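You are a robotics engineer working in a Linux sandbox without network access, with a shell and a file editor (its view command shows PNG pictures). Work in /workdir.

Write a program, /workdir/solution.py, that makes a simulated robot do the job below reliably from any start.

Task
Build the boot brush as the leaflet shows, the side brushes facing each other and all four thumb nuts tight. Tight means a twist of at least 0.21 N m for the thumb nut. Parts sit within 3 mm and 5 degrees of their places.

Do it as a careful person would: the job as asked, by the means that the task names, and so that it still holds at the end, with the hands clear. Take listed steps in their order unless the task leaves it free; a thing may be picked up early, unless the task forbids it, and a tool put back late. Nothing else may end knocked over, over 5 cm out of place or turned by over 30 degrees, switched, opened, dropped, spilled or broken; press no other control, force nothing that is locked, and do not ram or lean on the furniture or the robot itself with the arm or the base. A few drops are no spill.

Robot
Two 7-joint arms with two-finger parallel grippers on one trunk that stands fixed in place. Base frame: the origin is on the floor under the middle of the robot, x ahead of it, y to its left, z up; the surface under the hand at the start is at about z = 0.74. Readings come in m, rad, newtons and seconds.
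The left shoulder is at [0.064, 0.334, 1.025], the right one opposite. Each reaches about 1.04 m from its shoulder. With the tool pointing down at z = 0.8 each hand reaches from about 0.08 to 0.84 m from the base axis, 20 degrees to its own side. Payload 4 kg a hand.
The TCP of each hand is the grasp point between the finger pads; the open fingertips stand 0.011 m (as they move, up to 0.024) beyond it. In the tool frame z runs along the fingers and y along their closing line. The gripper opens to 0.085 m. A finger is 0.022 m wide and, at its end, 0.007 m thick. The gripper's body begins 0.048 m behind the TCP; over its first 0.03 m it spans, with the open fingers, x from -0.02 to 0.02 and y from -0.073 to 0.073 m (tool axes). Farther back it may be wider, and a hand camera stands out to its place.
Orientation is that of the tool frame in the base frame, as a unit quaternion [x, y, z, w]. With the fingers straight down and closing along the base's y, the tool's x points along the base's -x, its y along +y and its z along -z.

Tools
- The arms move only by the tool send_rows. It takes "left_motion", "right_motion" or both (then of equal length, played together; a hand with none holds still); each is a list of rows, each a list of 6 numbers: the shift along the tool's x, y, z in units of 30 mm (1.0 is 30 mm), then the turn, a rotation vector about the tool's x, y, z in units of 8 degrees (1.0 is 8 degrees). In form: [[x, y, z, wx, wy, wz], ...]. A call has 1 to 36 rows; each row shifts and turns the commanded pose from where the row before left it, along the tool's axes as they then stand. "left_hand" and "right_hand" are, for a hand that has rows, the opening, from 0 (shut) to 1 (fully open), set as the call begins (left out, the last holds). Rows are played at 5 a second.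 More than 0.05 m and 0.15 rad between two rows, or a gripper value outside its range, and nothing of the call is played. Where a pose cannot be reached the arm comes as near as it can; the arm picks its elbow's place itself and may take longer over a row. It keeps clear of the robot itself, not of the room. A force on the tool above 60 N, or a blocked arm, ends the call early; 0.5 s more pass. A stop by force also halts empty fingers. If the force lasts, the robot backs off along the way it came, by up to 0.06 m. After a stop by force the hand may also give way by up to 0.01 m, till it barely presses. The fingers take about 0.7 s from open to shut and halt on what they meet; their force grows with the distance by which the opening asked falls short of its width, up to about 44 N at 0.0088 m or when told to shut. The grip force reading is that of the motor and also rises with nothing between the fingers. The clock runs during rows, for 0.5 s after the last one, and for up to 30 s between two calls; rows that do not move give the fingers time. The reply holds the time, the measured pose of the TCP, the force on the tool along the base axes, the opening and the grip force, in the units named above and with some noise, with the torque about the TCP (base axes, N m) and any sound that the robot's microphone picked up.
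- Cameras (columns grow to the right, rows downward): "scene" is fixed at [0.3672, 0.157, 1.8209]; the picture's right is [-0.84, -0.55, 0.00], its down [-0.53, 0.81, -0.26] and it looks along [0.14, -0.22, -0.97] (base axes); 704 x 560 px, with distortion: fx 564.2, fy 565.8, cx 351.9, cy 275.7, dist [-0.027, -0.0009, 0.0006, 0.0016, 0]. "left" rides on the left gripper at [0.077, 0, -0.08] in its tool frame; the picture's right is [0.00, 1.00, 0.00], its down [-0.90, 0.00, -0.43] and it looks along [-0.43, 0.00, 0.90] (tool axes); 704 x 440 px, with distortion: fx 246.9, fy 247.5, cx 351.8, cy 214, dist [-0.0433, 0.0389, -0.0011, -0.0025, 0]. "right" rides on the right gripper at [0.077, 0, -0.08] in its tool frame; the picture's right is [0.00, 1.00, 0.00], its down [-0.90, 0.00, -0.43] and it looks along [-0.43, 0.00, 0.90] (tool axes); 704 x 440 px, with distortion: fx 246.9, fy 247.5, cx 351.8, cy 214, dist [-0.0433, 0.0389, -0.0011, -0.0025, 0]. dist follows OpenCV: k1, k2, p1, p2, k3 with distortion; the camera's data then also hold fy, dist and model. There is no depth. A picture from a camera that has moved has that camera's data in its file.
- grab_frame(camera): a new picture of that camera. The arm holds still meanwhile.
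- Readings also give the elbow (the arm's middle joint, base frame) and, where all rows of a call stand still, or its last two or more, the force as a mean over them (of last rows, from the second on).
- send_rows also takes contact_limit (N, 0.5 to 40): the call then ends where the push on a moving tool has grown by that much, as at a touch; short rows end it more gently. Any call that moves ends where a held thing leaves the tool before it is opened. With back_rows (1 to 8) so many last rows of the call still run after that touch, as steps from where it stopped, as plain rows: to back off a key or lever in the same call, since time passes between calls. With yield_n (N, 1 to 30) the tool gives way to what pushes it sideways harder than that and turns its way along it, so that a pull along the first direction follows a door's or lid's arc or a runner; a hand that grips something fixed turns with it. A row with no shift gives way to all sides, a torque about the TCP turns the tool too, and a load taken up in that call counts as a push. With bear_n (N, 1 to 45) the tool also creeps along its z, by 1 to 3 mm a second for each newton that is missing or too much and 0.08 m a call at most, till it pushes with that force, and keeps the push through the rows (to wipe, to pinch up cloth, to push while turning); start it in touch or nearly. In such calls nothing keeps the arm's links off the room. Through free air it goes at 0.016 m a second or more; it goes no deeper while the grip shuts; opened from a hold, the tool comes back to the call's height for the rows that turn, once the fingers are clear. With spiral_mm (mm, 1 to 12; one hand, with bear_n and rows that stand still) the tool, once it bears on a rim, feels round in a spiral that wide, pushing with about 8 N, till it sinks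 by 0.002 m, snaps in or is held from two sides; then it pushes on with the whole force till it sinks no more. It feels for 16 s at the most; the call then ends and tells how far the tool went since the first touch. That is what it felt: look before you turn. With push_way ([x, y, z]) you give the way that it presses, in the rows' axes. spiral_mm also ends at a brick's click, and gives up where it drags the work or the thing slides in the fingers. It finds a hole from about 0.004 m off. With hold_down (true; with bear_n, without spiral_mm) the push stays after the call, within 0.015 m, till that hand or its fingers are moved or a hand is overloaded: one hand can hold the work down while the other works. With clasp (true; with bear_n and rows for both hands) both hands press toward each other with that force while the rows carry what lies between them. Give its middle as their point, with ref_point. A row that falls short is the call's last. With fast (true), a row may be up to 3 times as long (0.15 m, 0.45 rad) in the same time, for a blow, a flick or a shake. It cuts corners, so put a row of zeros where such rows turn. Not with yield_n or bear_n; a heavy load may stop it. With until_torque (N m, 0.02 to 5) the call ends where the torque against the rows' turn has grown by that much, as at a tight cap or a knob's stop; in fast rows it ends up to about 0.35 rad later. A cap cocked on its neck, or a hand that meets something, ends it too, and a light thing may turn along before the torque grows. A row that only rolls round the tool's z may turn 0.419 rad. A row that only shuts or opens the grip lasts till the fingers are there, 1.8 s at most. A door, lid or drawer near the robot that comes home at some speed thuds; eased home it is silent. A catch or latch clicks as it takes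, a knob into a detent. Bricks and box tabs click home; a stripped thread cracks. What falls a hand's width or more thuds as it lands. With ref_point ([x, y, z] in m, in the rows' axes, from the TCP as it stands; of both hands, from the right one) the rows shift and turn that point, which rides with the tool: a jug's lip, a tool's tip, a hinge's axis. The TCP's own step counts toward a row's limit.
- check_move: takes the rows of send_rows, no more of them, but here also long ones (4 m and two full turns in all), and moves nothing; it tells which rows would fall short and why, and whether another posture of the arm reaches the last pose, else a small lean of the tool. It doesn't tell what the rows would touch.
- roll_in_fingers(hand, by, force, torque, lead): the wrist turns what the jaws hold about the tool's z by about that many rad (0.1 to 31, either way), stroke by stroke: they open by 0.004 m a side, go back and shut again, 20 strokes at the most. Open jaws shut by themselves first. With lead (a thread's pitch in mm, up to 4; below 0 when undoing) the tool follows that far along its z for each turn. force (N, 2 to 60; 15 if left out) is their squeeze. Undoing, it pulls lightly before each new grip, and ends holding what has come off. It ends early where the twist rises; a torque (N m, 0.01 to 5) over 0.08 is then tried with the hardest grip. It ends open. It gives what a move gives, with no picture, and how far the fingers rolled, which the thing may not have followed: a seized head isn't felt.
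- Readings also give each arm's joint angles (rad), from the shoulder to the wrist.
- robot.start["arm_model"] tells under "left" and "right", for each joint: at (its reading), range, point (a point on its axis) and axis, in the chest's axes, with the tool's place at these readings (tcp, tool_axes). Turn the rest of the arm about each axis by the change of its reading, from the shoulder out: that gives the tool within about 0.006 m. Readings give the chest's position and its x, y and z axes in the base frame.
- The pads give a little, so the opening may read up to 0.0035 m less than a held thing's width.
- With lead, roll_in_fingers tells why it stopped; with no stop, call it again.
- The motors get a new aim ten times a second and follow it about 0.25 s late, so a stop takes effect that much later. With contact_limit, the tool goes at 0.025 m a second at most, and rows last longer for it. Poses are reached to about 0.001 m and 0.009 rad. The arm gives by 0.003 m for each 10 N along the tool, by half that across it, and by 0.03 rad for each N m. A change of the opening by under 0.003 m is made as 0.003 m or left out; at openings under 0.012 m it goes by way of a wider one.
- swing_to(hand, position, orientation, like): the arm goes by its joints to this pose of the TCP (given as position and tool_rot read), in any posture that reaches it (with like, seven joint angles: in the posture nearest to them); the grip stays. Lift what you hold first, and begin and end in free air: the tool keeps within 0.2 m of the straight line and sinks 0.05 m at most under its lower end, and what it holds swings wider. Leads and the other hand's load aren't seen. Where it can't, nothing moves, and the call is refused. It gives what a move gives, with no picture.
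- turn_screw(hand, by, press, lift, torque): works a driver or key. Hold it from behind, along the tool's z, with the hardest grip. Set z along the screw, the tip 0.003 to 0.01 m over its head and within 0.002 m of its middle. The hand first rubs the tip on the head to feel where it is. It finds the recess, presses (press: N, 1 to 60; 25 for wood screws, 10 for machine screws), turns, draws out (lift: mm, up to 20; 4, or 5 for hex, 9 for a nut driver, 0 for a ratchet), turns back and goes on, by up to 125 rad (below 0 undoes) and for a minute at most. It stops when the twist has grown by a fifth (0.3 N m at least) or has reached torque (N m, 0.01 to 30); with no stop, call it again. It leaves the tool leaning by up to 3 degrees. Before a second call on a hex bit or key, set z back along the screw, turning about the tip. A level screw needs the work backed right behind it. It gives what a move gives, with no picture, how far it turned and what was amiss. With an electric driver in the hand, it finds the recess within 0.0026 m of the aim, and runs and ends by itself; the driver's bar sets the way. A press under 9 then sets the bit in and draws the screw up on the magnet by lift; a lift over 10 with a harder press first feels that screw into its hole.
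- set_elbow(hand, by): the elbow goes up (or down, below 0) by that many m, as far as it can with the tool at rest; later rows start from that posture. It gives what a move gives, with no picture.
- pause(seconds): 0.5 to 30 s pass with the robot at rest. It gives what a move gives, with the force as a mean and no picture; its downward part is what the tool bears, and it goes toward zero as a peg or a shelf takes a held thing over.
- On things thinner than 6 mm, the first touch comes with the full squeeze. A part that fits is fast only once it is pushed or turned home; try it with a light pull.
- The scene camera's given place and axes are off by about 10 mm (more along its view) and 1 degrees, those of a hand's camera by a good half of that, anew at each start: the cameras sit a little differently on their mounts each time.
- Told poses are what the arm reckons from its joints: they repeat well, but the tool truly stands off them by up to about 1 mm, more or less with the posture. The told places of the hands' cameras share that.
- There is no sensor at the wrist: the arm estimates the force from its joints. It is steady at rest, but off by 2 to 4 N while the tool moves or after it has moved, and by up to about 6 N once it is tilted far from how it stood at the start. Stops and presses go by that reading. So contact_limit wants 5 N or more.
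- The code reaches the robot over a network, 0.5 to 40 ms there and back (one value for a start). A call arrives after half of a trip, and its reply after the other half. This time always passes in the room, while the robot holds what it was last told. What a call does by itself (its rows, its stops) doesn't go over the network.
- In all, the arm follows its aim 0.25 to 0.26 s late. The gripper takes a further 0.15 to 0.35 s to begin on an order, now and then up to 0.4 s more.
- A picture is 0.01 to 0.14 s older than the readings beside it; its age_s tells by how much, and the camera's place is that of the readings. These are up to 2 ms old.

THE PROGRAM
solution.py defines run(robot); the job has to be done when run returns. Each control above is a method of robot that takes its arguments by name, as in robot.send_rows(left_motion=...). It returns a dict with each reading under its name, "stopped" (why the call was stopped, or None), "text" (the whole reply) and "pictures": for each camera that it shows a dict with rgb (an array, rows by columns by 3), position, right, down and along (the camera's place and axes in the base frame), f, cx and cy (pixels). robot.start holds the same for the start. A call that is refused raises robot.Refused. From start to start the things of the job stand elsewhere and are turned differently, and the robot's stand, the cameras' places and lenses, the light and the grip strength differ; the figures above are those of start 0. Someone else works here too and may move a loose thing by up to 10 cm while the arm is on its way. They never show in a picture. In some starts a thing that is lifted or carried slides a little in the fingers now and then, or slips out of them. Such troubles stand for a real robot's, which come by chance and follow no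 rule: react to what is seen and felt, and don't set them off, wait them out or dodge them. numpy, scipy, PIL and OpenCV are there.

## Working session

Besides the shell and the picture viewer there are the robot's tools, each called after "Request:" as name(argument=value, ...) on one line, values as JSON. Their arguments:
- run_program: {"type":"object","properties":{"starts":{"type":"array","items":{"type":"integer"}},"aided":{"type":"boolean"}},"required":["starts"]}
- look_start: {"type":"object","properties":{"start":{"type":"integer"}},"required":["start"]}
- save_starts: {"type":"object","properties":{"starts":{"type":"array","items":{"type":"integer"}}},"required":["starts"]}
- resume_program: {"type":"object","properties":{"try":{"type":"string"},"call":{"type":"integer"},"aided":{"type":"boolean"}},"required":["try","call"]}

Start 0 reads:
time: 0.0
left_position: [0.3753, 0.0288, 1.1267]
left_tool_rot: [-0.001, 1.0, 0.0, 0.0]
left_force: [0.0, 0.0, 0.0]
left_torque: [0.0, 0.0, 0.0]
left_width: 0.0851
left_grasp_force: 0.1
left_joint angles: [0.749, 0.293, -0.017, 1.25, 0.005, 1.597, 2.377]
left_elbow: [0.1528, 0.2509, 1.4281]
right_position: [0.4344, -0.327, 1.063]
right_tool_rot: [0.0, 1.0, 0.0, 0.0]
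right_force: [0.0, 0.0, 0.0]
right_torque: [0.0, 0.0, 0.0]
right_width: 0.0851
right_grasp_force: 0.0
right_joint angles: [-0.929, 0.635, -1.618, 1.599, 0.634, 1.576, 2.443]
right_elbow: [0.197, -0.5329, 1.367]
chest position: [0.0001, -0.0001, 1.0248]
chest axes: [[1.0, 0.0004, 0.0], [-0.0004, 1.0, 0.0], [0.0, 0.0, 1.0]]
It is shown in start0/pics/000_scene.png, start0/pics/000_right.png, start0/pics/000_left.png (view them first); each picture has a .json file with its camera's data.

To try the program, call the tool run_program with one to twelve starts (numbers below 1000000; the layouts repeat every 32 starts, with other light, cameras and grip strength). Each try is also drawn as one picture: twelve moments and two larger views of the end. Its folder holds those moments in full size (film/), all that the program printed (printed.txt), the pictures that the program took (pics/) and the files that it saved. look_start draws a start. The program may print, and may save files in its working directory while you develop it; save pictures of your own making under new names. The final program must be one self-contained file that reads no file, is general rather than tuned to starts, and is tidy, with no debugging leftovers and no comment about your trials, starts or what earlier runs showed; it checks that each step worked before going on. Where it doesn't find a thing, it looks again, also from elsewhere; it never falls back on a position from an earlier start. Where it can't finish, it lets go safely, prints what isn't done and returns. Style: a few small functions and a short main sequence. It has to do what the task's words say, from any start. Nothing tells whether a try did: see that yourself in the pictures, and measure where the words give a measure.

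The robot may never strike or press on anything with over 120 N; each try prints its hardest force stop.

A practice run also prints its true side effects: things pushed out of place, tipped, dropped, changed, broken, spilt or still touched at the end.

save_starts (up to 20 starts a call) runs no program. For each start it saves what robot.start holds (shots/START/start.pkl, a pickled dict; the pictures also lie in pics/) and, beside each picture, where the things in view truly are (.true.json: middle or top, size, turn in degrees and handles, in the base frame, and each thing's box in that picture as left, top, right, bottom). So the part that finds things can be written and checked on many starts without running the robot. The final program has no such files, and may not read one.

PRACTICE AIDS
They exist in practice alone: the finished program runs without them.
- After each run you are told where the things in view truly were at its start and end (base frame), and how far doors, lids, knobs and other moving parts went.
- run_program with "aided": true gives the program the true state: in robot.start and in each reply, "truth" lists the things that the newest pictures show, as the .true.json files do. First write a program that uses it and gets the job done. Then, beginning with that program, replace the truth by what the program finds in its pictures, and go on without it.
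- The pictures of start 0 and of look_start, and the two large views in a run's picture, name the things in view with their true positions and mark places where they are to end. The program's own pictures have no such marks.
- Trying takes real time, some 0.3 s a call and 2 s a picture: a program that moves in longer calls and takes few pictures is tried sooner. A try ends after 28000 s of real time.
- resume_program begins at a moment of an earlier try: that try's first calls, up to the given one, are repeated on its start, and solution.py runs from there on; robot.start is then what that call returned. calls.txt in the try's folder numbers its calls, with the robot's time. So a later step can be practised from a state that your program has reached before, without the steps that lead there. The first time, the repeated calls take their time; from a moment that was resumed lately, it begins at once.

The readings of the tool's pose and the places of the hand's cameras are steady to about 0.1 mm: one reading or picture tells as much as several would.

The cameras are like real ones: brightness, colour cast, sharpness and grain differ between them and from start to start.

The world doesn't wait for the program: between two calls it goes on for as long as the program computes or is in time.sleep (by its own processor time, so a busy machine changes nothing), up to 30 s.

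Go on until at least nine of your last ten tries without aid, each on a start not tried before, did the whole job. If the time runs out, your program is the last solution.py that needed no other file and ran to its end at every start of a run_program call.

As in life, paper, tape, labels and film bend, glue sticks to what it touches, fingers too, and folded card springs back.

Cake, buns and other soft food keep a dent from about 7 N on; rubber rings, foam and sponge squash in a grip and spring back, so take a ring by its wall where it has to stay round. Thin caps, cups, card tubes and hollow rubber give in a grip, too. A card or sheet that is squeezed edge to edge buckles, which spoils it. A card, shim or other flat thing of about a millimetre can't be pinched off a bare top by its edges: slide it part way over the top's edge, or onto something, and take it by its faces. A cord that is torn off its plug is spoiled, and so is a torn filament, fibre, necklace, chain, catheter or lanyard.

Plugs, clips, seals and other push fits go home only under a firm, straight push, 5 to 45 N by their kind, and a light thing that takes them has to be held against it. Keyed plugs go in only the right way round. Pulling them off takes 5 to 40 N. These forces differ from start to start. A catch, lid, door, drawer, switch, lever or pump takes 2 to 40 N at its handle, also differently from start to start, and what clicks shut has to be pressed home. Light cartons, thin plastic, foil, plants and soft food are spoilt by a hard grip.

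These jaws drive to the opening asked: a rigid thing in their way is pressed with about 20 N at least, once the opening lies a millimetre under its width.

```bash
cd /workdir; ls -laR . | head -50; cat start0/pics/*.json; nproc; free -g; python3 -c "import cv2, numpy, scipy; print(cv2.__version__, numpy.__version__, scipy.__version__)"; pip list 2>/dev/null
```

```text
.:
total 16
drwxr-xr-x  4 agent agent 4096 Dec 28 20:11 .
drwxr-xr-x 22 root  root  4096 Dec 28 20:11 ..
drwxr-xr-x  2 agent agent 4096 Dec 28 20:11 pics
drwxr-xr-x  3 agent agent 4096 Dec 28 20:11 start0

./pics:
total 8
drwxr-xr-x 2 agent agent 4096 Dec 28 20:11 .
drwxr-xr-x 4 agent agent 4096 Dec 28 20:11 ..

./start0:
total 12
drwxr-xr-x 3 agent agent 4096 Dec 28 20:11 .
drwxr-xr-x 4 agent agent 4096 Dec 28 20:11 ..
drwxr-xr-x 2 agent agent 4096 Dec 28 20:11 pics

./start0/pics:
total 1308
drwxr-xr-x 2 agent agent   4096 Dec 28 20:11 .
drwxr-xr-x 3 agent agent   4096 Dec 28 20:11 ..
-rw-r--r-- 1 agent agent    272 Jan  1  1970 000_left.json
-rw-r--r-- 1 agent agent 351440 Jan  1  1970 000_left.png
-rw-r--r-- 1 agent agent    278 Jan  1  1970 000_right.json
-rw-r--r-- 1 agent agent 399635 Jan  1  1970 000_right.png
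-rw-r--r-- 1 agent agent    274 Jan  1  1970 000_scene.json
-rw-r--r-- 1 agent agent 565205 Jan  1  1970 000_scene.png
{"position": [0.298, 0.0282, 1.2069], "right": [0.0, 1.0, -0.0019], "down": [0.9027, 0.0008, 0.4305], "along": [0.4305, -0.0017, -0.9027], "f": 246.9, "cx": 351.8, "cy": 214.0, "fy": 247.5, "dist": [-0.0433, 0.0389, -0.0011, -0.0025, 0], "model": "radial", "age_s": 0.046}{"position": [0.3579, -0.3267, 1.1433], "right": [0.0009, 1.0, -0.0014], "down": [0.9024, -0.0002, 0.4308], "along": [0.4308, -0.0017, -0.9024], "f": 246.9, "cx": 351.8, "cy": 214.0, "fy": 247.5, "dist": [-0.0433, 0.0389, -0.0011, -0.0025, 0], "model": "radial", "age_s": 0.021}{"position": [0.3672, 0.157, 1.8209], "right": [-0.8381, -0.5455, 0.0], "down": [-0.5273, 0.81, -0.2568], "along": [0.1401, -0.2152, -0.9665], "f": 564.2, "cx": 351.9, "cy": 275.7, "fy": 565.8, "dist": [-0.027, -0.0009, 0.0006, 0.0016, 0], "model": "radial", "age_s": 0.015}2
               total        used        free      shared  buff/cache   available
Mem:               3           0           3           0           0           3
Swap:              0           0           0
4.12.0 2.3.5 1.16.1
```

View /workdir/start0/pics/000_scene.png

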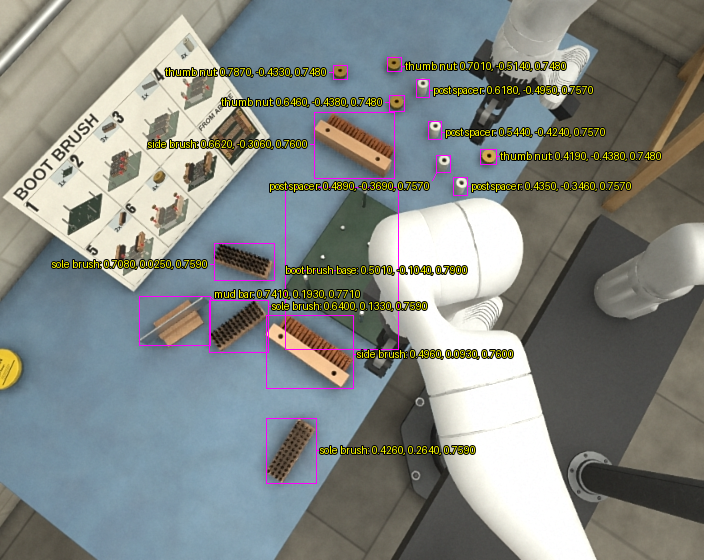

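View /workdir/start0/pics/000_right.png

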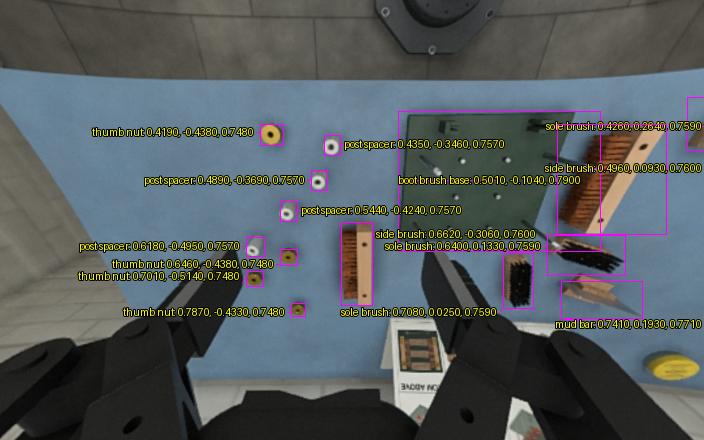

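View /workdir/start0/pics/000_left.png

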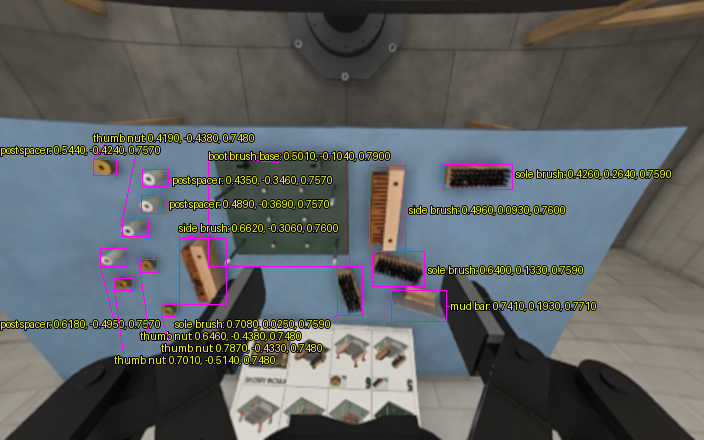

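Request:
save_starts(starts=[0,1,2,3,4,5,6,7,8,9,10,11,12,13,14,15])

```text
shots/0: start.pkl, pics/000_scene.true.json, pics/000_right.true.json, pics/000_left.true.json
shots/1: start.pkl, pics/000_scene.true.json, pics/000_right.true.json, pics/000_left.true.json
shots/2: start.pkl, pics/000_scene.true.json, pics/000_right.true.json, pics/000_left.true.json
shots/3: start.pkl, pics/000_scene.true.json, pics/000_right.true.json, pics/000_left.true.json
shots/4: start.pkl, pics/000_scene.true.json, pics/000_right.true.json, pics/000_left.true.json
shots/5: start.pkl, pics/000_scene.true.json, pics/000_right.true.json, pics/000_left.true.json
shots/6: start.pkl, pics/000_scene.true.json, pics/000_right.true.json, pics/000_left.true.json
shots/7: start.pkl, pics/000_scene.true.json, pics/000_right.true.json, pics/000_left.true.json
shots/8: start.pkl, pics/000_scene.true.json, pics/000_right.true.json, pics/000_left.true.json
shots/9: start.pkl, pics/000_scene.true.json, pics/000_right.true.json, pics/000_left.true.json
shots/10: start.pkl, pics/000_scene.true.json, pics/000_right.true.json, pics/000_left.true.json
shots/11: start.pkl, pics/000_scene.true.json, pics/000_right.true.json, pics/000_left.true.json
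shots/12: start.pkl, pics/000_scene.true.json, pics/000_right.true.json, pics/000_left.true.json
shots/13: start.pkl, pics/000_scene.true.json, pics/000_right.true.json, pics/000_left.true.json
shots/14: start.pkl, pics/000_scene.true.json, pics/000_right.true.json, pics/000_left.true.json
shots/15: start.pkl, pics/000_scene.true.json, pics/000_right.true.json, pics/000_left.true.json
```

Request:
save_starts(starts=[16,17,18,19,20,21,22,23,24,25,26,27,28,29,30,31])

```text
shots/16: start.pkl, pics/000_scene.true.json, pics/000_right.true.json, pics/000_left.true.json
shots/17: start.pkl, pics/000_scene.true.json, pics/000_right.true.json, pics/000_left.true.json
shots/18: start.pkl, pics/000_scene.true.json, pics/000_right.true.json, pics/000_left.true.json
shots/19: start.pkl, pics/000_scene.true.json, pics/000_right.true.json, pics/000_left.true.json
shots/20: start.pkl, pics/000_scene.true.json, pics/000_right.true.json, pics/000_left.true.json
shots/21: start.pkl, pics/000_scene.true.json, pics/000_right.true.json, pics/000_left.true.json
shots/22: start.pkl, pics/000_scene.true.json, pics/000_right.true.json, pics/000_left.true.json
shots/23: start.pkl, pics/000_scene.true.json, pics/000_right.true.json, pics/000_left.true.json
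shots/24: start.pkl, pics/000_scene.true.json, pics/000_right.true.json, pics/000_left.true.json
shots/25: start.pkl, pics/000_scene.true.json, pics/000_right.true.json, pics/000_left.true.json
shots/26: start.pkl, pics/000_scene.true.json, pics/000_right.true.json, pics/000_left.true.json
shots/27: start.pkl, pics/000_scene.true.json, pics/000_right.true.json, pics/000_left.true.json
shots/28: start.pkl, pics/000_scene.true.json, pics/000_right.true.json, pics/000_left.true.json
shots/29: start.pkl, pics/000_scene.true.json, pics/000_right.true.json, pics/000_left.true.json
shots/30: start.pkl, pics/000_scene.true.json, pics/000_right.true.json, pics/000_left.true.json
shots/31: start.pkl, pics/000_scene.true.json, pics/000_right.true.json, pics/000_left.true.json
```

```bash
cd /workdir; ls shots/0 shots/0/pics; cat shots/0/pics/000_scene.true.json; echo; python3 -c "
import pickle
d=pickle.load(open('shots/0/start.pkl','rb'))
for k,v in d.items():
    if k=='pictures':
        for c,p in v.items(): print(c,{a:(b if a!='rgb' else b.shape) for a,b in p.items()})
    else: print(k,repr(v))
"
```

```text
shots/0:
pics
start.pkl

shots/0/pics:
000_left.json
000_left.png
000_left.true.json
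000_right.json
000_right.png
000_right.true.json
000_scene.json
000_scene.png
000_scene.true.json
{"time_s": 0.0, "things": [{"name": "boot brush base", "centre": [0.501, -0.104, 0.79], "size": [0.25, 0.223, 0.101], "yaw": -89.0, "tilt": 0, "foot_top_z": [0.74, 0.841], "box": [285, 187, 398, 349]}, {"name": "sole brush", "centre": [0.426, 0.264, 0.759], "size": [0.11, 0.036, 0.039], "yaw": -88.0, "tilt": 0, "foot_top_z": [0.74, 0.779], "box": [266, 418, 316, 483]}, {"name": "sole brush", "centre": [0.708, 0.025, 0.759], "size": [0.11, 0.036, 0.039], "yaw": -165.0, "tilt": 0, "foot_top_z": [0.74, 0.779], "box": [214, 243, 274, 280]}, {"name": "sole brush", "centre": [0.64, 0.133, 0.759], "size": [0.11, 0.036, 0.039], "yaw": -108.0, "tilt": 0, "foot_top_z": [0.74, 0.779], "box": [209, 300, 268, 352]}, {"name": "mud bar", "centre": [0.741, 0.193, 0.771], "size": [0.14, 0.004, 0.046], "yaw": -111.0, "tilt": 0, "foot_top_z": [0.748, 0.794], "box": [139, 296, 210, 345]}, {"name": "side brush", "centre": [0.496, 0.093, 0.76], "size": [0.055, 0.17, 0.04], "yaw": -90.0, "tilt": 0, "foot_top_z": [0.74, 0.78], "box": [266, 315, 353, 388]}, {"name": "side brush", "centre": [0.662, -0.306, 0.76], "size": [0.055, 0.17, 0.04], "yaw": -89.0, "tilt": 0, "foot_top_z": [0.74, 0.78], "box": [314, 112, 394, 178]}, {"name": "post spacer", "centre": [0.544, -0.424, 0.757], "size": [0.022, 0.022, 0.035], "yaw": 162.0, "tilt": 0, "foot_top_z": [0.74, 0.775], "box": [428, 121, 441, 139]}, {"name": "post spacer", "centre": [0.435, -0.346, 0.757], "size": [0.022, 0.022, 0.035], "yaw": -158.0, "tilt": 0, "foot_top_z": [0.74, 0.775], "box": [453, 177, 467, 195]}, {"name": "post spacer", "centre": [0.489, -0.369, 0.757], "size": [0.022, 0.022, 0.035], "yaw": 11.0, "tilt": 0, "foot_top_z": [0.74, 0.775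], "box": [436, 155, 450, 172]}, {"name": "post spacer", "centre": [0.618, -0.495, 0.757], "size": [0.022, 0.022, 0.035], "yaw": 11.0, "tilt": 0, "foot_top_z": [0.74, 0.775], "box": [416, 79, 429, 97]}, {"name": "thumb nut", "centre": [0.646, -0.438, 0.748], "size": [0.03, 0.03, 0.017], "yaw": 176.0, "tilt": 0, "foot_top_z": [0.74, 0.757], "box": [389, 95, 404, 111]}, {"name": "thumb nut", "centre": [0.787, -0.433, 0.748], "size": [0.03, 0.03, 0.017], "yaw": -120.0, "tilt": 0, "foot_top_z": [0.74, 0.757], "box": [333, 65, 347, 79]}, {"name": "thumb nut", "centre": [0.701, -0.514, 0.748], "size": [0.03, 0.03, 0.017], "yaw": -31.0, "tilt": 0, "foot_top_z": [0.74, 0.757], "box": [387, 57, 401, 71]}, {"name": "thumb nut", "centre": [0.419, -0.438, 0.748], "size": [0.03, 0.03, 0.017], "yaw": 122.0, "tilt": 0, "foot_top_z": [0.74, 0.757], "box": [480, 149, 496, 164]}]}
stopped None
text 'time: 0.0\nleft_position: [0.3753, 0.0288, 1.1267]\nleft_tool_rot: [-0.001, 1.0, 0.0, 0.0]\nleft_force: [0.0, 0.0, 0.0]\nleft_torque: [0.0, 0.0, 0.0]\nleft_width: 0.0851\nleft_grasp_force: 0.1\nleft_joint angles: [0.749, 0.293, -0.017, 1.25, 0.005, 1.597, 2.377]\nleft_elbow: [0.1528, 0.2509, 1.4281]\nright_position: [0.4344, -0.327, 1.063]\nright_tool_rot: [0.0, 1.0, 0.0, 0.0]\nright_force: [0.0, 0.0, 0.0]\nright_torque: [0.0, 0.0, 0.0]\nright_width: 0.0851\nright_grasp_force: 0.0\nright_joint angles: [-0.929, 0.635, -1.618, 1.599, 0.634, 1.576, 2.443]\nright_elbow: [0.197, -0.5329, 1.367]\nchest position: [0.0001, -0.0001, 1.0248]\nchest axes: [[1.0, 0.0004, 0.0], [-0.0004, 1.0, 0.0], [0.0, 0.0, 1.0]]'
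time 0.0
left_position [0.3753, 0.0288, 1.1267]
left_tool_rot [-0.001, 1.0, 0.0, 0.0]
left_force [0.0, 0.0, 0.0]
left_torque [0.0, 0.0, 0.0]
left_width 0.0851
left_grasp_force 0.1
left_joint angles [0.749, 0.293, -0.017, 1.25, 0.005, 1.597, 2.377]
left_elbow [0.1528, 0.2509, 1.4281]
right_position [0.4344, -0.327, 1.063]
right_tool_rot [0.0, 1.0, 0.0, 0.0]
right_force [0.0, 0.0, 0.0]
right_torque [0.0, 0.0, 0.0]
right_width 0.0851
right_grasp_force 0.0
right_joint angles [-0.929, 0.635, -1.618, 1.599, 0.634, 1.576, 2.443]
right_elbow [0.197, -0.5329, 1.367]
chest position [0.0001, -0.0001, 1.0248]
chest axes [[1.0, 0.0004, 0.0], [-0.0004, 1.0, 0.0], [0.0, 0.0, 1.0]]
scene {'position': array([0.3672, 0.157 , 1.8209]), 'right': array([-0.8381, -0.5455,  0.    ]), 'down': array([-0.5273,  0.81  , -0.2568]), 'along': array([ 0.1401, -0.2152, -0.9665]), 'f': 564.2, 'cx': 351.9, 'cy': 275.7, 'fy': 565.8, 'dist': array([-0.027 , -0.0009,  0.0006,  0.0016,  0.    ]), 'model': 'radial', 'age_s': 0.015, 'rgb': (560, 704, 3)}
right {'position': array([ 0.3579, -0.3267,  1.1433]), 'right': array([ 9.0e-04,  1.0e+00, -1.4e-03]), 'down': array([ 9.024e-01, -2.000e-04,  4.308e-01]), 'along': array([ 0.4308, -0.0017, -0.9024]), 'f': 246.9, 'cx': 351.8, 'cy': 214.0, 'fy': 247.5, 'dist': array([-0.0433,  0.0389, -0.0011, -0.0025,  0.    ]), 'model': 'radial', 'age_s': 0.021, 'rgb': (440, 704, 3)}
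left {'position': array([0.298 , 0.0282, 1.2069]), 'right': array([ 0.    ,  1.    , -0.0019]), 'down': array([9.027e-01, 8.000e-04, 4.305e-01]), 'along': array([ 0.4305, -0.0017, -0.9027]), 'f': 246.9, 'cx': 351.8, 'cy': 214.0, 'fy': 247.5, 'dist': array([-0.0433,  0.0389, -0.0011, -0.0025,  0.    ]), 'model': 'radial', 'age_s': 0.046, 'rgb': (440, 704, 3)}
arm_model {'left': {'at': [0.74805, 0.29391, -0.01676, 1.24966, 0.00436, 1.59767, 2.37714], 'range': [[-3.05433, 3.05433], [-2.19911, 2.19911], [-3.05433, 3.05433], [0.03491, 2.53073], [-3.05433, 3.05433], [-2.04204, 2.04204], [-3.05433, 3.05433]], 'point': [[0.06, 0.33, -0.1284], [0.0637, 0.3339, 0.0], [0.1127, 0.2972, 0.2014], [0.1529, 0.2511, 0.4028], [0.299, 0.1024, 0.4085], [0.3753, 0.029, 0.4114], [0.3752, 0.0288, 0.2439]], 'axis': [[0.0, 0.0, -1.0], [0.6802, 0.7331, 0.0], [0.2123, -0.197, 0.9571], [0.6918, 0.7221, -0.0048], [0.7219, -0.6914, 0.0273], [0.6917, 0.7222, -0.0005], [0.0001, -0.0007, -1.0]], 'slides': [False, False, False, False, False, False, False], 'tcp': [0.3752, 0.0287, 0.1019], 'tool_axes': [[-1.0, -0.0007, -0.0001], [-0.0007, 1.0, -0.0007], [0.0001, -0.0007, -1.0]]}, 'right': {'at': [-0.92869, 0.63478, -1.61792, 1.59925, 0.63425, 1.57568, 2.44416], 'range': [[-3.05433, 3.05433], [-2.19911, 2.19911], [-3.05433, 3.05433], [0.03491, 2.53073], [-3.05433, 3.05433], [-2.04204, 2.04204], [-3.05433, 3.05433]], 'point': [[0.06, -0.33, -0.1284], [0.0557, -0.3332, 0.0], [0.1253, -0.437, 0.1694], [0.1967, -0.5329, 0.3426], [0.3532, -0.3952, 0.3474], [0.4343, -0.3271, 0.3479], [0.4343, -0.327, 0.1805]], 'axis': [[0.0, 0.0, 1.0], [0.8009, 0.5988, 0.0], [-0.3551, 0.4749, -0.8052], [-0.5194, 0.6159, 0.5923], [-0.7668, -0.6418, -0.005], [-0.6418, 0.7669, -0.0003], [-0.0003, 0.0001, 1.0]], 'slides': [False, False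, False, False, False, False, False], 'tcp': [0.4343, -0.327, 0.0384], 'tool_axes': [[-1.0, 0.0006, -0.0003], [0.0006, 1.0, -0.0001], [0.0003, -0.0001, -1.0]]}}
```

```bash
cd /workdir; python3 -c "
import json,pickle
for s in range(32):
    th={}
    for c in ['scene','left','right']:
        for t in json.load(open(f'shots/{s}/pics/000_{c}.true.json'))['things']:
            th[(t['name'],tuple(t['centre']))]=t
    d=pickle.load(open(f'shots/{s}/start.pkl','rb'))
    print(s,len(th),'L',d['left_position'],'R',d['right_position'],'cam',d['pictures']['scene']['position'])
    print('   ',' | '.join(f\"{t['name'][:7]} {t['centre'][0]:.2f},{t['centre'][1]:.2f},{t['yaw']:.0f}\" for k,t in sorted(th.items()) if t['name'] not in('post spacer','thumb nut')))
    print('   ',' | '.join(f\"{t['name'][:1]} {t['centre'][0]:.2f},{t['centre'][1]:.2f}\" for k,t in sorted(th.items()) if t['name'] in('post spacer','thumb nut')))
    if s<32: print('   ',set((t['name'][:4],tuple(t['size']),tuple(t['foot_top_z'])) for t in th.values() if t['name'][:4]in('boot',)))
"
python3 -c "
from PIL import Image
for k in range(2):
    W=Image.new('RGB',(4*528,4*420))
    for i in range(16):
        W.paste(Image.open(f'/workdir/shots/{i+16*k}/pics/000_scene.png').resize((528,420)),(528*(i%4),420*(i//4)))
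    W.save(f'/workdir/pics/m{k}.png')
"
```

```text
0 15 L [0.3753, 0.0288, 1.1267] R [0.4344, -0.327, 1.063] cam [0.3672 0.157  1.8209]
    boot br 0.50,-0.10,-89 | mud bar 0.74,0.19,-111 | side br 0.50,0.09,-90 | side br 0.66,-0.31,-89 | sole br 0.43,0.26,-88 | sole br 0.64,0.13,-108 | sole br 0.71,0.03,-165
    p 0.43,-0.35 | p 0.49,-0.37 | p 0.54,-0.42 | p 0.62,-0.49 | t 0.42,-0.44 | t 0.65,-0.44 | t 0.70,-0.51 | t 0.79,-0.43
    {('boot', (0.25, 0.223, 0.101), (0.74, 0.841))}
1 15 L [0.4793, 0.2554, 1.0798] R [0.4756, -0.2632, 1.058] cam [0.2831 0.0487 1.7907]
    boot br 0.58,0.04,-170 | mud bar 0.82,0.32,-102 | side br 0.60,-0.19,176 | side br 0.62,0.25,-99 | sole br 0.46,0.33,86 | sole br 0.55,0.39,-133 | sole br 0.68,0.37,-84
    p 0.54,-0.34 | p 0.77,0.06 | p 0.77,-0.12 | p 0.78,-0.23 | t 0.47,-0.37 | t 0.63,-0.35 | t 0.69,-0.21 | t 0.76,-0.29
    {('boot', (0.25, 0.223, 0.101), (0.74, 0.841))}
2 15 L [0.4228, 0.1807, 1.1238] R [0.4777, -0.2584, 1.0552] cam [0.1096 0.2218 2.2011]
    boot br 0.63,0.09,178 | mud bar 0.71,0.40,-61 | side br 0.47,0.31,-88 | side br 0.48,-0.15,-28 | sole br 0.43,0.15,57 | sole br 0.43,0.46,-89 | sole br 0.58,0.42,123
    p 0.38,-0.07 | p 0.49,-0.29 | p 0.53,-0.35 | p 0.63,-0.17 | t 0.38,-0.26 | t 0.66,-0.38 | t 0.67,-0.33 | t 0.67,-0.22
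    {('boot', (0.25, 0.223, 0.101), (0.74, 0.841))}
3 16 L [0.5398, 0.0646, 1.0737] R [0.428, -0.3351, 1.1113] cam [0.4492 0.1557 1.843 ]
    bar blo 0.81,0.18,30 | boot br 0.60,-0.05,-90 | mud bar 0.81,0.18,-60 | side br 0.61,-0.31,-170 | side br 0.67,0.14,78 | sole br 0.47,0.18,-68 | sole br 0.48,0.32,139 | sole br 0.70,0.26,92
    p 0.44,-0.33 | p 0.50,-0.47 | p 0.51,-0.41 | p 0.80,-0.09 | t 0.47,-0.25 | t 0.57,-0.53 | t 0.73,-0.23 | t 0.78,-0.36
    {('boot', (0.25, 0.223, 0.101), (0.74, 0.841))}
4 16 L [0.4535, 0.0769, 1.0373] R [0.458, -0.2935, 1.103] cam [0.2199 0.1203 2.1629]
    bar blo 0.77,0.19,22 | boot br 0.55,-0.04,-174 | mud bar 0.77,0.19,-68 | side br 0.61,0.16,-98 | side br 0.63,-0.23,-82 | sole br 0.47,0.30,60 | sole br 0.68,0.28,-93 | sole br 0.78,0.07,-164
    p 0.41,-0.24 | p 0.46,-0.23 | p 0.57,-0.30 | p 0.82,-0.18 | t 0.64,-0.37 | t 0.72,-0.44 | t 0.76,-0.15 | t 0.79,-0.36
    {('boot', (0.25, 0.223, 0.101), (0.74, 0.841))}
5 15 L [0.4272, 0.1686, 1.1099] R [0.5006, -0.2129, 1.0273] cam [ 0.1264 -0.0356  1.8508]
    boot br 0.55,0.03,-83 | mud bar 0.61,0.41,-62 | side br 0.52,0.23,-86 | side br 0.56,-0.16,-94 | sole br 0.41,0.36,112 | sole br 0.53,0.39,-92 | sole br 0.71,0.24,-163
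    p 0.36,-0.05 | p 0.42,-0.17 | p 0.46,-0.25 | p 0.75,-0.40 | t 0.48,-0.42 | t 0.57,-0.30 | t 0.74,-0.03 | t 0.84,-0.25
    {('boot', (0.25, 0.223, 0.101), (0.74, 0.841))}
6 16 L [0.3754, 0.0208, 1.0311] R [0.4356, -0.4515, 1.121] cam [ 0.2943 -0.081   1.8955]
    bar blo 0.63,0.23,-18 | boot br 0.58,-0.16,-106 | mud bar 0.63,0.23,-108 | side br 0.51,-0.37,83 | side br 0.69,0.04,-91 | sole br 0.50,0.25,-138 | sole br 0.51,0.12,170 | sole br 0.84,0.19,66
    p 0.38,-0.44 | p 0.39,-0.32 | p 0.39,-0.37 | p 0.52,-0.48 | t 0.44,-0.45 | t 0.69,-0.39 | t 0.72,-0.60 | t 0.74,-0.52
    {('boot', (0.25, 0.223, 0.101), (0.74, 0.841))}
7 15 L [0.3769, 0.0055, 1.1047] R [0.4344, -0.3275, 1.1002] cam [0.2517 0.1003 1.8498]
    boot br 0.55,-0.10,-91 | mud bar 0.68,0.26,-111 | side br 0.56,-0.34,-95 | side br 0.58,0.08,83 | sole br 0.41,0.18,-70 | sole br 0.43,0.34,10 | sole br 0.54,0.20,-68
    p 0.41,-0.51 | p 0.45,-0.27 | p 0.58,-0.42 | p 0.72,-0.42 | t 0.41,-0.40 | t 0.51,-0.46 | t 0.53,-0.59 | t 0.72,-0.26
    {('boot', (0.25, 0.223, 0.101), (0.74, 0.841))}
8 15 L [0.4446, 0.119, 1.0398] R [0.4563, -0.2951, 1.0819] cam [ 0.453  -0.0872  1.8668]
    boot br 0.68,0.00,96 | mud bar 0.87,0.23,-71 | side br 0.72,0.21,-90 | side br 0.73,-0.21,78 | sole br 0.57,0.26,-68 | sole br 0.62,0.45,56 | sole br 0.77,0.34,31
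    p 0.60,-0.45 | p 0.63,-0.30 | p 0.74,-0.29 | p 0.76,-0.34 | t 0.60,-0.20 | t 0.68,-0.37 | t 0.89,-0.02 | t 1.01,-0.30
    {('boot', (0.25, 0.223, 0.101), (0.74, 0.841))}
9 16 L [0.5055, 0.2002, 1.0334] R [0.4138, -0.2008, 1.095] cam [0.3856 0.0958 1.8596]
    bar blo 0.76,0.27,28 | boot br 0.60,0.00,-90 | mud bar 0.76,0.27,-62 | side br 0.61,0.20,-90 | side br 0.67,-0.22,-115 | sole br 0.45,0.20,-48 | sole br 0.55,0.33,-84 | sole br 0.65,0.42,-119
    p 0.58,-0.34 | p 0.76,0.04 | p 0.77,-0.34 | p 0.83,-0.25 | t 0.43,-0.24 | t 0.43,-0.14 | t 0.51,-0.17 | t 0.53,-0.45
    {('boot', (0.25, 0.223, 0.101), (0.74, 0.841))}
10 15 L [0.4382, 0.141, 1.0674] R [0.4263, -0.1731, 1.0903] cam [0.1894 0.2922 2.1505]
    boot br 0.63,0.09,-1 | mud bar 0.68,0.37,-86 | side br 0.56,0.27,94 | side br 0.66,-0.14,84 | sole br 0.43,0.43,-160 | sole br 0.58,0.39,-164 | sole br 0.84,0.35,-68
    p 0.39,-0.00 | p 0.42,-0.06 | p 0.51,-0.29 | p 0.68,-0.30 | t 0.48,-0.18 | t 0.52,-0.12 | t 0.54,-0.40 | t 0.58,-0.32
    {('boot', (0.25, 0.223, 0.101), (0.74, 0.841))}
11 15 L [0.4453, 0.1146, 1.0427] R [0.4098, -0.2079, 1.1227] cam [0.1479 0.0882 1.8403]
    boot br 0.60,0.05,-90 | mud bar 0.73,0.38,-85 | side br 0.51,-0.13,-96 | side br 0.60,0.22,-92 | sole br 0.54,0.50,-154 | sole br 0.62,0.33,74 | sole br 0.82,0.35,-97
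    p 0.47,-0.31 | p 0.51,-0.23 | p 0.67,-0.29 | p 0.76,-0.34 | t 0.52,-0.35 | t 0.66,-0.20 | t 0.72,-0.13 | t 0.73,-0.23
    {('boot', (0.25, 0.223, 0.101), (0.74, 0.841))}
12 16 L [0.5299, 0.2783, 1.0436] R [0.4431, -0.1217, 1.1017] cam [0.1787 0.1011 1.845 ]
    bar blo 0.78,0.35,-28 | boot br 0.53,0.10,-90 | mud bar 0.78,0.35,-118 | side br 0.58,-0.12,91 | side br 0.59,0.30,86 | sole br 0.42,0.32,-87 | sole br 0.48,0.52,-87 | sole br 0.61,0.45,-61
    p 0.37,0.04 | p 0.40,-0.34 | p 0.45,-0.19 | p 0.78,-0.18 | t 0.48,-0.25 | t 0.53,-0.36 | t 0.57,-0.22 | t 0.80,-0.05
    {('boot', (0.25, 0.223, 0.101), (0.74, 0.841))}
13 16 L [0.4391, 0.1399, 1.0557] R [0.4288, -0.1669, 1.1151] cam [ 0.3438 -0.8017  1.4588]
    bar blo 0.69,0.28,30 | boot br 0.64,0.02,103 | mud bar 0.69,0.28,-60 | side br 0.43,0.34,-4 | side br 0.61,-0.27,-149 | sole br 0.52,0.29,-92 | sole br 0.55,0.41,18 | sole br 0.58,0.28,-84
    p 0.65,-0.38 | p 0.72,-0.45 | p 0.76,-0.20 | p 0.80,-0.37 | t 0.41,-0.25 | t 0.46,0.04 | t 0.46,-0.46 | t 0.81,-0.24
    {('boot', (0.25, 0.223, 0.101), (0.74, 0.841))}
14 16 L [0.4438, 0.12, 1.0489] R [0.4703, -0.2719, 1.0418] cam [0.3485 0.7051 1.4445]
    bar blo 0.66,0.32,2 | boot br 0.57,-0.05,-83 | mud bar 0.66,0.32,-88 | side br 0.53,-0.27,-103 | side br 0.56,0.14,86 | sole br 0.47,0.28,93 | sole br 0.53,0.28,-96 | sole br 0.59,0.26,-85
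    p 0.39,-0.18 | p 0.40,-0.44 | p 0.41,-0.38 | p 0.76,-0.23 | t 0.60,-0.39 | t 0.67,-0.42 | t 0.71,-0.26 | t 0.76,-0.06
    {('boot', (0.25, 0.223, 0.101), (0.74, 0.841))}
15 15 L [0.3759, 0.0149, 1.1215] R [0.439, -0.447, 1.0745] cam [0.2206 0.1298 2.1647]
    boot br 0.56,-0.10,-17 | mud bar 0.74,0.15,-89 | side br 0.56,-0.35,-89 | side br 0.56,0.10,-92 | sole br 0.42,0.17,80 | sole br 0.44,0.33,49 | sole br 0.55,0.23,-119
    p 0.38,-0.12 | p 0.43,-0.42 | p 0.53,-0.45 | p 0.57,-0.47 | t 0.40,-0.48 | t 0.45,-0.49 | t 0.63,-0.45 | t 0.73,-0.34
    {('boot', (0.25, 0.223, 0.101), (0.74, 0.841))}
16 16 L [0.5011, 0.2117, 1.0482] R [0.4297, -0.1651, 1.0954] cam [0.3965 0.0672 1.8458]
    bar blo 0.66,0.22,38 | boot br 0.56,0.02,1 | mud bar 0.66,0.22,-52 | side br 0.50,0.22,-79 | side br 0.58,-0.18,-101 | sole br 0.49,0.35,-147 | sole br 0.70,0.35,-54 | sole br 0.78,0.11,103
    p 0.52,-0.35 | p 0.65,-0.28 | p 0.72,-0.20 | p 0.73,-0.03 | t 0.61,-0.36 | t 0.69,-0.34 | t 0.80,-0.35 | t 0.81,-0.08
    {('boot', (0.25, 0.223, 0.101), (0.74, 0.841))}
17 15 L [0.4439, 0.1205, 1.0535] R [0.3939, -0.2364, 1.1062] cam [0.3655 0.2681 1.8456]
    boot br 0.60,-0.01,167 | mud bar 0.79,0.31,-108 | side br 0.55,-0.19,-89 | side br 0.62,0.20,-90 | sole br 0.39,0.14,-91 | sole br 0.43,0.28,-75 | sole br 0.65,0.32,-93
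    p 0.38,-0.23 | p 0.39,-0.06 | p 0.49,-0.36 | p 0.63,-0.25 | t 0.41,-0.28 | t 0.44,-0.43 | t 0.58,-0.43 | t 0.63,-0.36
    {('boot', (0.25, 0.223, 0.101), (0.74, 0.841))}
18 15 L [0.4499, 0.0938, 1.1007] R [0.4013, -0.2248, 1.1194] cam [ 0.357  -0.3765  1.7925]
    boot br 0.54,-0.07,-87 | mud bar 0.75,0.22,-118 | side br 0.55,-0.45,108 | side br 0.59,0.12,-99 | sole br 0.43,0.24,-3 | sole br 0.53,0.28,-90 | sole br 0.61,0.31,-62
    p 0.36,-0.25 | p 0.58,-0.27 | p 0.64,-0.27 | p 0.72,-0.06 | t 0.39,-0.19 | t 0.41,-0.28 | t 0.48,-0.27 | t 0.64,-0.33
    {('boot', (0.25, 0.223, 0.101), (0.74, 0.841))}
19 15 L [0.4082, 0.212, 1.0971] R [0.425, -0.1763, 1.1157] cam [0.1427 0.425  2.1089]
    boot br 0.55,0.10,-90 | mud bar 0.68,0.45,-59 | side br 0.48,-0.07,-89 | side br 0.59,0.31,-76 | sole br 0.44,0.32,-58 | sole br 0.49,0.49,-76 | sole br 0.73,0.19,111
    p 0.41,-0.14 | p 0.46,-0.32 | p 0.50,-0.18 | p 0.59,-0.26 | t 0.53,-0.35 | t 0.56,-0.18 | t 0.72,-0.17 | t 0.74,0.00
    {('boot', (0.25, 0.223, 0.101), (0.74, 0.841))}
20 16 L [0.4441, 0.1198, 1.0655] R [0.4218, -0.1828, 1.0712] cam [ 0.379  -0.2742  1.8224]
    bar blo 0.70,0.31,16 | boot br 0.55,-0.01,-89 | mud bar 0.70,0.31,-74 | side br 0.45,0.20,-104 | side br 0.56,-0.19,-88 | sole br 0.51,0.32,-106 | sole br 0.60,0.32,81 | sole br 0.72,0.03,94
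    p 0.38,0.08 | p 0.48,-0.33 | p 0.61,-0.34 | p 0.71,-0.19 | t 0.58,-0.49 | t 0.59,-0.27 | t 0.67,-0.33 | t 0.69,-0.14
    {('boot', (0.25, 0.223, 0.101), (0.74, 0.841))}
21 16 L [0.4552, 0.0639, 1.1189] R [0.4959, -0.3836, 1.027] cam [0.318  0.1788 1.8704]
    bar blo 0.59,0.18,31 | boot br 0.55,-0.05,-90 | mud bar 0.59,0.18,-59 | side br 0.52,-0.25,-78 | side br 0.74,0.04,-153 | sole br 0.42,0.41,127 | sole br 0.45,0.20,-126 | sole br 0.65,0.34,113
    p 0.38,-0.21 | p 0.41,-0.08 | p 0.54,-0.45 | p 0.66,-0.36 | t 0.44,-0.49 | t 0.49,-0.40 | t 0.76,-0.32 | t 0.77,-0.20
    {('boot', (0.25, 0.223, 0.101), (0.74, 0.841))}
22 15 L [0.4462, 0.1105, 1.0871] R [0.4487, -0.3063, 1.0656] cam [0.3384 0.0707 1.8282]
    boot br 0.51,-0.03,3 | mud bar 0.81,0.23,-106 | side br 0.56,0.14,-87 | side br 0.61,-0.23,-64 | sole br 0.43,0.31,124 | sole br 0.53,0.24,91 | sole br 0.62,0.35,-7
    p 0.40,-0.25 | p 0.47,-0.36 | p 0.54,-0.42 | p 0.64,-0.37 | t 0.41,-0.46 | t 0.46,-0.29 | t 0.70,0.00 | t 0.74,-0.26
    {('boot', (0.25, 0.223, 0.101), (0.74, 0.841))}
23 16 L [0.449, 0.0976, 1.0558] R [0.4609, -0.2882, 1.045] cam [0.3794 0.0072 1.8926]
    bar blo 0.69,0.28,0 | boot br 0.55,0.06,-87 | mud bar 0.69,0.28,-90 | side br 0.55,0.31,132 | side br 0.58,-0.16,-67 | sole br 0.41,0.43,66 | sole br 0.64,0.48,-109 | sole br 0.75,0.06,-102
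    p 0.38,-0.06 | p 0.41,-0.21 | p 0.45,-0.23 | p 0.60,-0.43 | t 0.39,-0.35 | t 0.42,-0.14 | t 0.62,-0.35 | t 0.71,-0.17
    {('boot', (0.25, 0.223, 0.101), (0.74, 0.841))}
24 15 L [0.5411, 0.0523, 1.0797] R [0.4895, -0.5152, 1.0382] cam [ 0.4518 -0.0857  1.8438]
    boot br 0.71,-0.19,-90 | mud bar 0.81,0.24,-101 | side br 0.69,-0.02,-89 | side br 0.80,-0.43,110 | sole br 0.53,-0.01,-65 | sole br 0.59,0.23,-63 | sole br 0.75,0.10,-174
    p 0.50,-0.22 | p 0.50,-0.39 | p 0.62,-0.38 | p 0.66,-0.37 | t 0.49,-0.47 | t 0.52,-0.52 | t 0.67,-0.45 | t 0.87,-0.29
    {('boot', (0.25, 0.223, 0.101), (0.74, 0.841))}
25 16 L [0.4477, 0.105, 1.0405] R [0.4693, -0.2739, 1.0299] cam [0.1814 0.1019 2.1511]
    bar blo 0.64,0.35,16 | boot br 0.55,0.05,-90 | mud bar 0.64,0.35,-74 | side br 0.51,0.25,-89 | side br 0.56,-0.20,12 | sole br 0.46,0.42,1 | sole br 0.73,0.10,-73 | sole br 0.81,0.33,118
    p 0.38,-0.18 | p 0.41,-0.39 | p 0.44,-0.30 | p 0.74,-0.07 | t 0.39,0.03 | t 0.60,-0.35 | t 0.67,-0.28 | t 0.81,-0.28
    {('boot', (0.25, 0.223, 0.101), (0.74, 0.841))}
26 16 L [0.455, 0.0688, 1.036] R [0.4603, -0.2887, 1.0816] cam [0.1979 0.2101 2.1703]
    bar blo 0.71,0.22,-28 | boot br 0.58,-0.03,-8 | mud bar 0.71,0.22,-118 | side br 0.54,0.42,99 | side br 0.56,-0.24,-95 | sole br 0.42,0.24,-121 | sole br 0.55,0.30,-114 | sole br 0.59,0.17,-50
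    p 0.40,-0.22 | p 0.42,-0.42 | p 0.60,-0.31 | p 0.78,-0.24 | t 0.47,-0.42 | t 0.49,-0.34 | t 0.58,-0.38 | t 0.62,-0.45
    {('boot', (0.25, 0.223, 0.101), (0.74, 0.841))}
27 15 L [0.4478, 0.1024, 1.0821] R [0.3998, -0.2271, 1.0958] cam [0.4308 0.1101 1.8973]
    boot br 0.60,0.05,-91 | mud bar 0.79,0.33,-120 | side br 0.63,0.38,53 | side br 0.67,-0.27,-174 | sole br 0.44,0.22,-96 | sole br 0.47,0.40,-60 | sole br 0.82,0.07,-138
    p 0.45,-0.34 | p 0.47,-0.38 | p 0.49,-0.19 | p 0.87,-0.27 | t 0.46,-0.26 | t 0.52,-0.39 | t 0.55,-0.17 | t 0.60,-0.36
    {('boot', (0.25, 0.223, 0.101), (0.74, 0.841))}
28 16 L [0.425, 0.176, 1.0602] R [0.4174, -0.1926, 1.0854] cam [0.4098 0.7532 1.5139]
    bar blo 0.67,0.38,-23 | boot br 0.62,0.06,-86 | mud bar 0.67,0.38,-113 | side br 0.63,-0.18,-74 | side br 0.66,0.26,-84 | sole br 0.49,0.30,-111 | sole br 0.59,0.39,-94 | sole br 0.78,0.42,-121
    p 0.47,-0.22 | p 0.50,-0.28 | p 0.58,-0.10 | p 0.69,-0.34 | t 0.58,-0.34 | t 0.59,-0.29 | t 0.76,-0.37 | t 0.83,-0.02
    {('boot', (0.25, 0.223, 0.101), (0.74, 0.841))}
29 16 L [0.5411, 0.0491, 1.1003] R [0.4471, -0.4449, 1.0731] cam [0.1525 0.1697 2.1641]
    bar blo 0.73,0.16,-28 | boot br 0.53,-0.11,-101 | mud bar 0.73,0.16,-118 | side br 0.63,-0.53,144 | side br 0.74,-0.08,3 | sole br 0.41,0.14,100 | sole br 0.51,0.32,-10 | sole br 0.58,0.10,-124
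    p 0.50,-0.32 | p 0.53,-0.43 | p 0.70,-0.23 | p 0.79,-0.27 | t 0.45,-0.49 | t 0.47,-0.39 | t 0.69,-0.36 | t 0.75,-0.20
    {('boot', (0.25, 0.223, 0.101), (0.74, 0.841))}
30 15 L [0.4447, 0.1171, 1.0813] R [0.4573, -0.2941, 1.071] cam [0.2387 0.1875 2.1458]
    boot br 0.60,0.05,-7 | mud bar 0.73,0.37,-89 | side br 0.59,-0.17,80 | side br 0.65,0.23,-78 | sole br 0.48,0.28,-114 | sole br 0.52,0.41,-71 | sole br 0.65,0.37,-75
    p 0.46,-0.26 | p 0.56,-0.33 | p 0.69,-0.34 | p 0.72,-0.13 | t 0.44,-0.16 | t 0.47,-0.32 | t 0.56,-0.26 | t 0.83,-0.22
    {('boot', (0.25, 0.223, 0.101), (0.74, 0.841))}
31 16 L [0.5098, 0.1879, 1.0371] R [0.4678, -0.2766, 1.0432] cam [ 0.2404 -0.0865  1.8452]
    bar blo 0.70,0.28,-35 | boot br 0.51,0.03,90 | mud bar 0.70,0.28,-125 | side br 0.46,-0.17,-108 | side br 0.48,0.23,-103 | sole br 0.41,0.38,74 | sole br 0.52,0.41,82 | sole br 0.70,0.11,83
    p 0.36,-0.03 | p 0.53,-0.26 | p 0.61,-0.17 | p 0.73,0.01 | t 0.67,-0.35 | t 0.73,-0.29 | t 0.73,-0.16 | t 0.73,-0.06
    {('boot', (0.25, 0.223, 0.101), (0.74, 0.841))}
```

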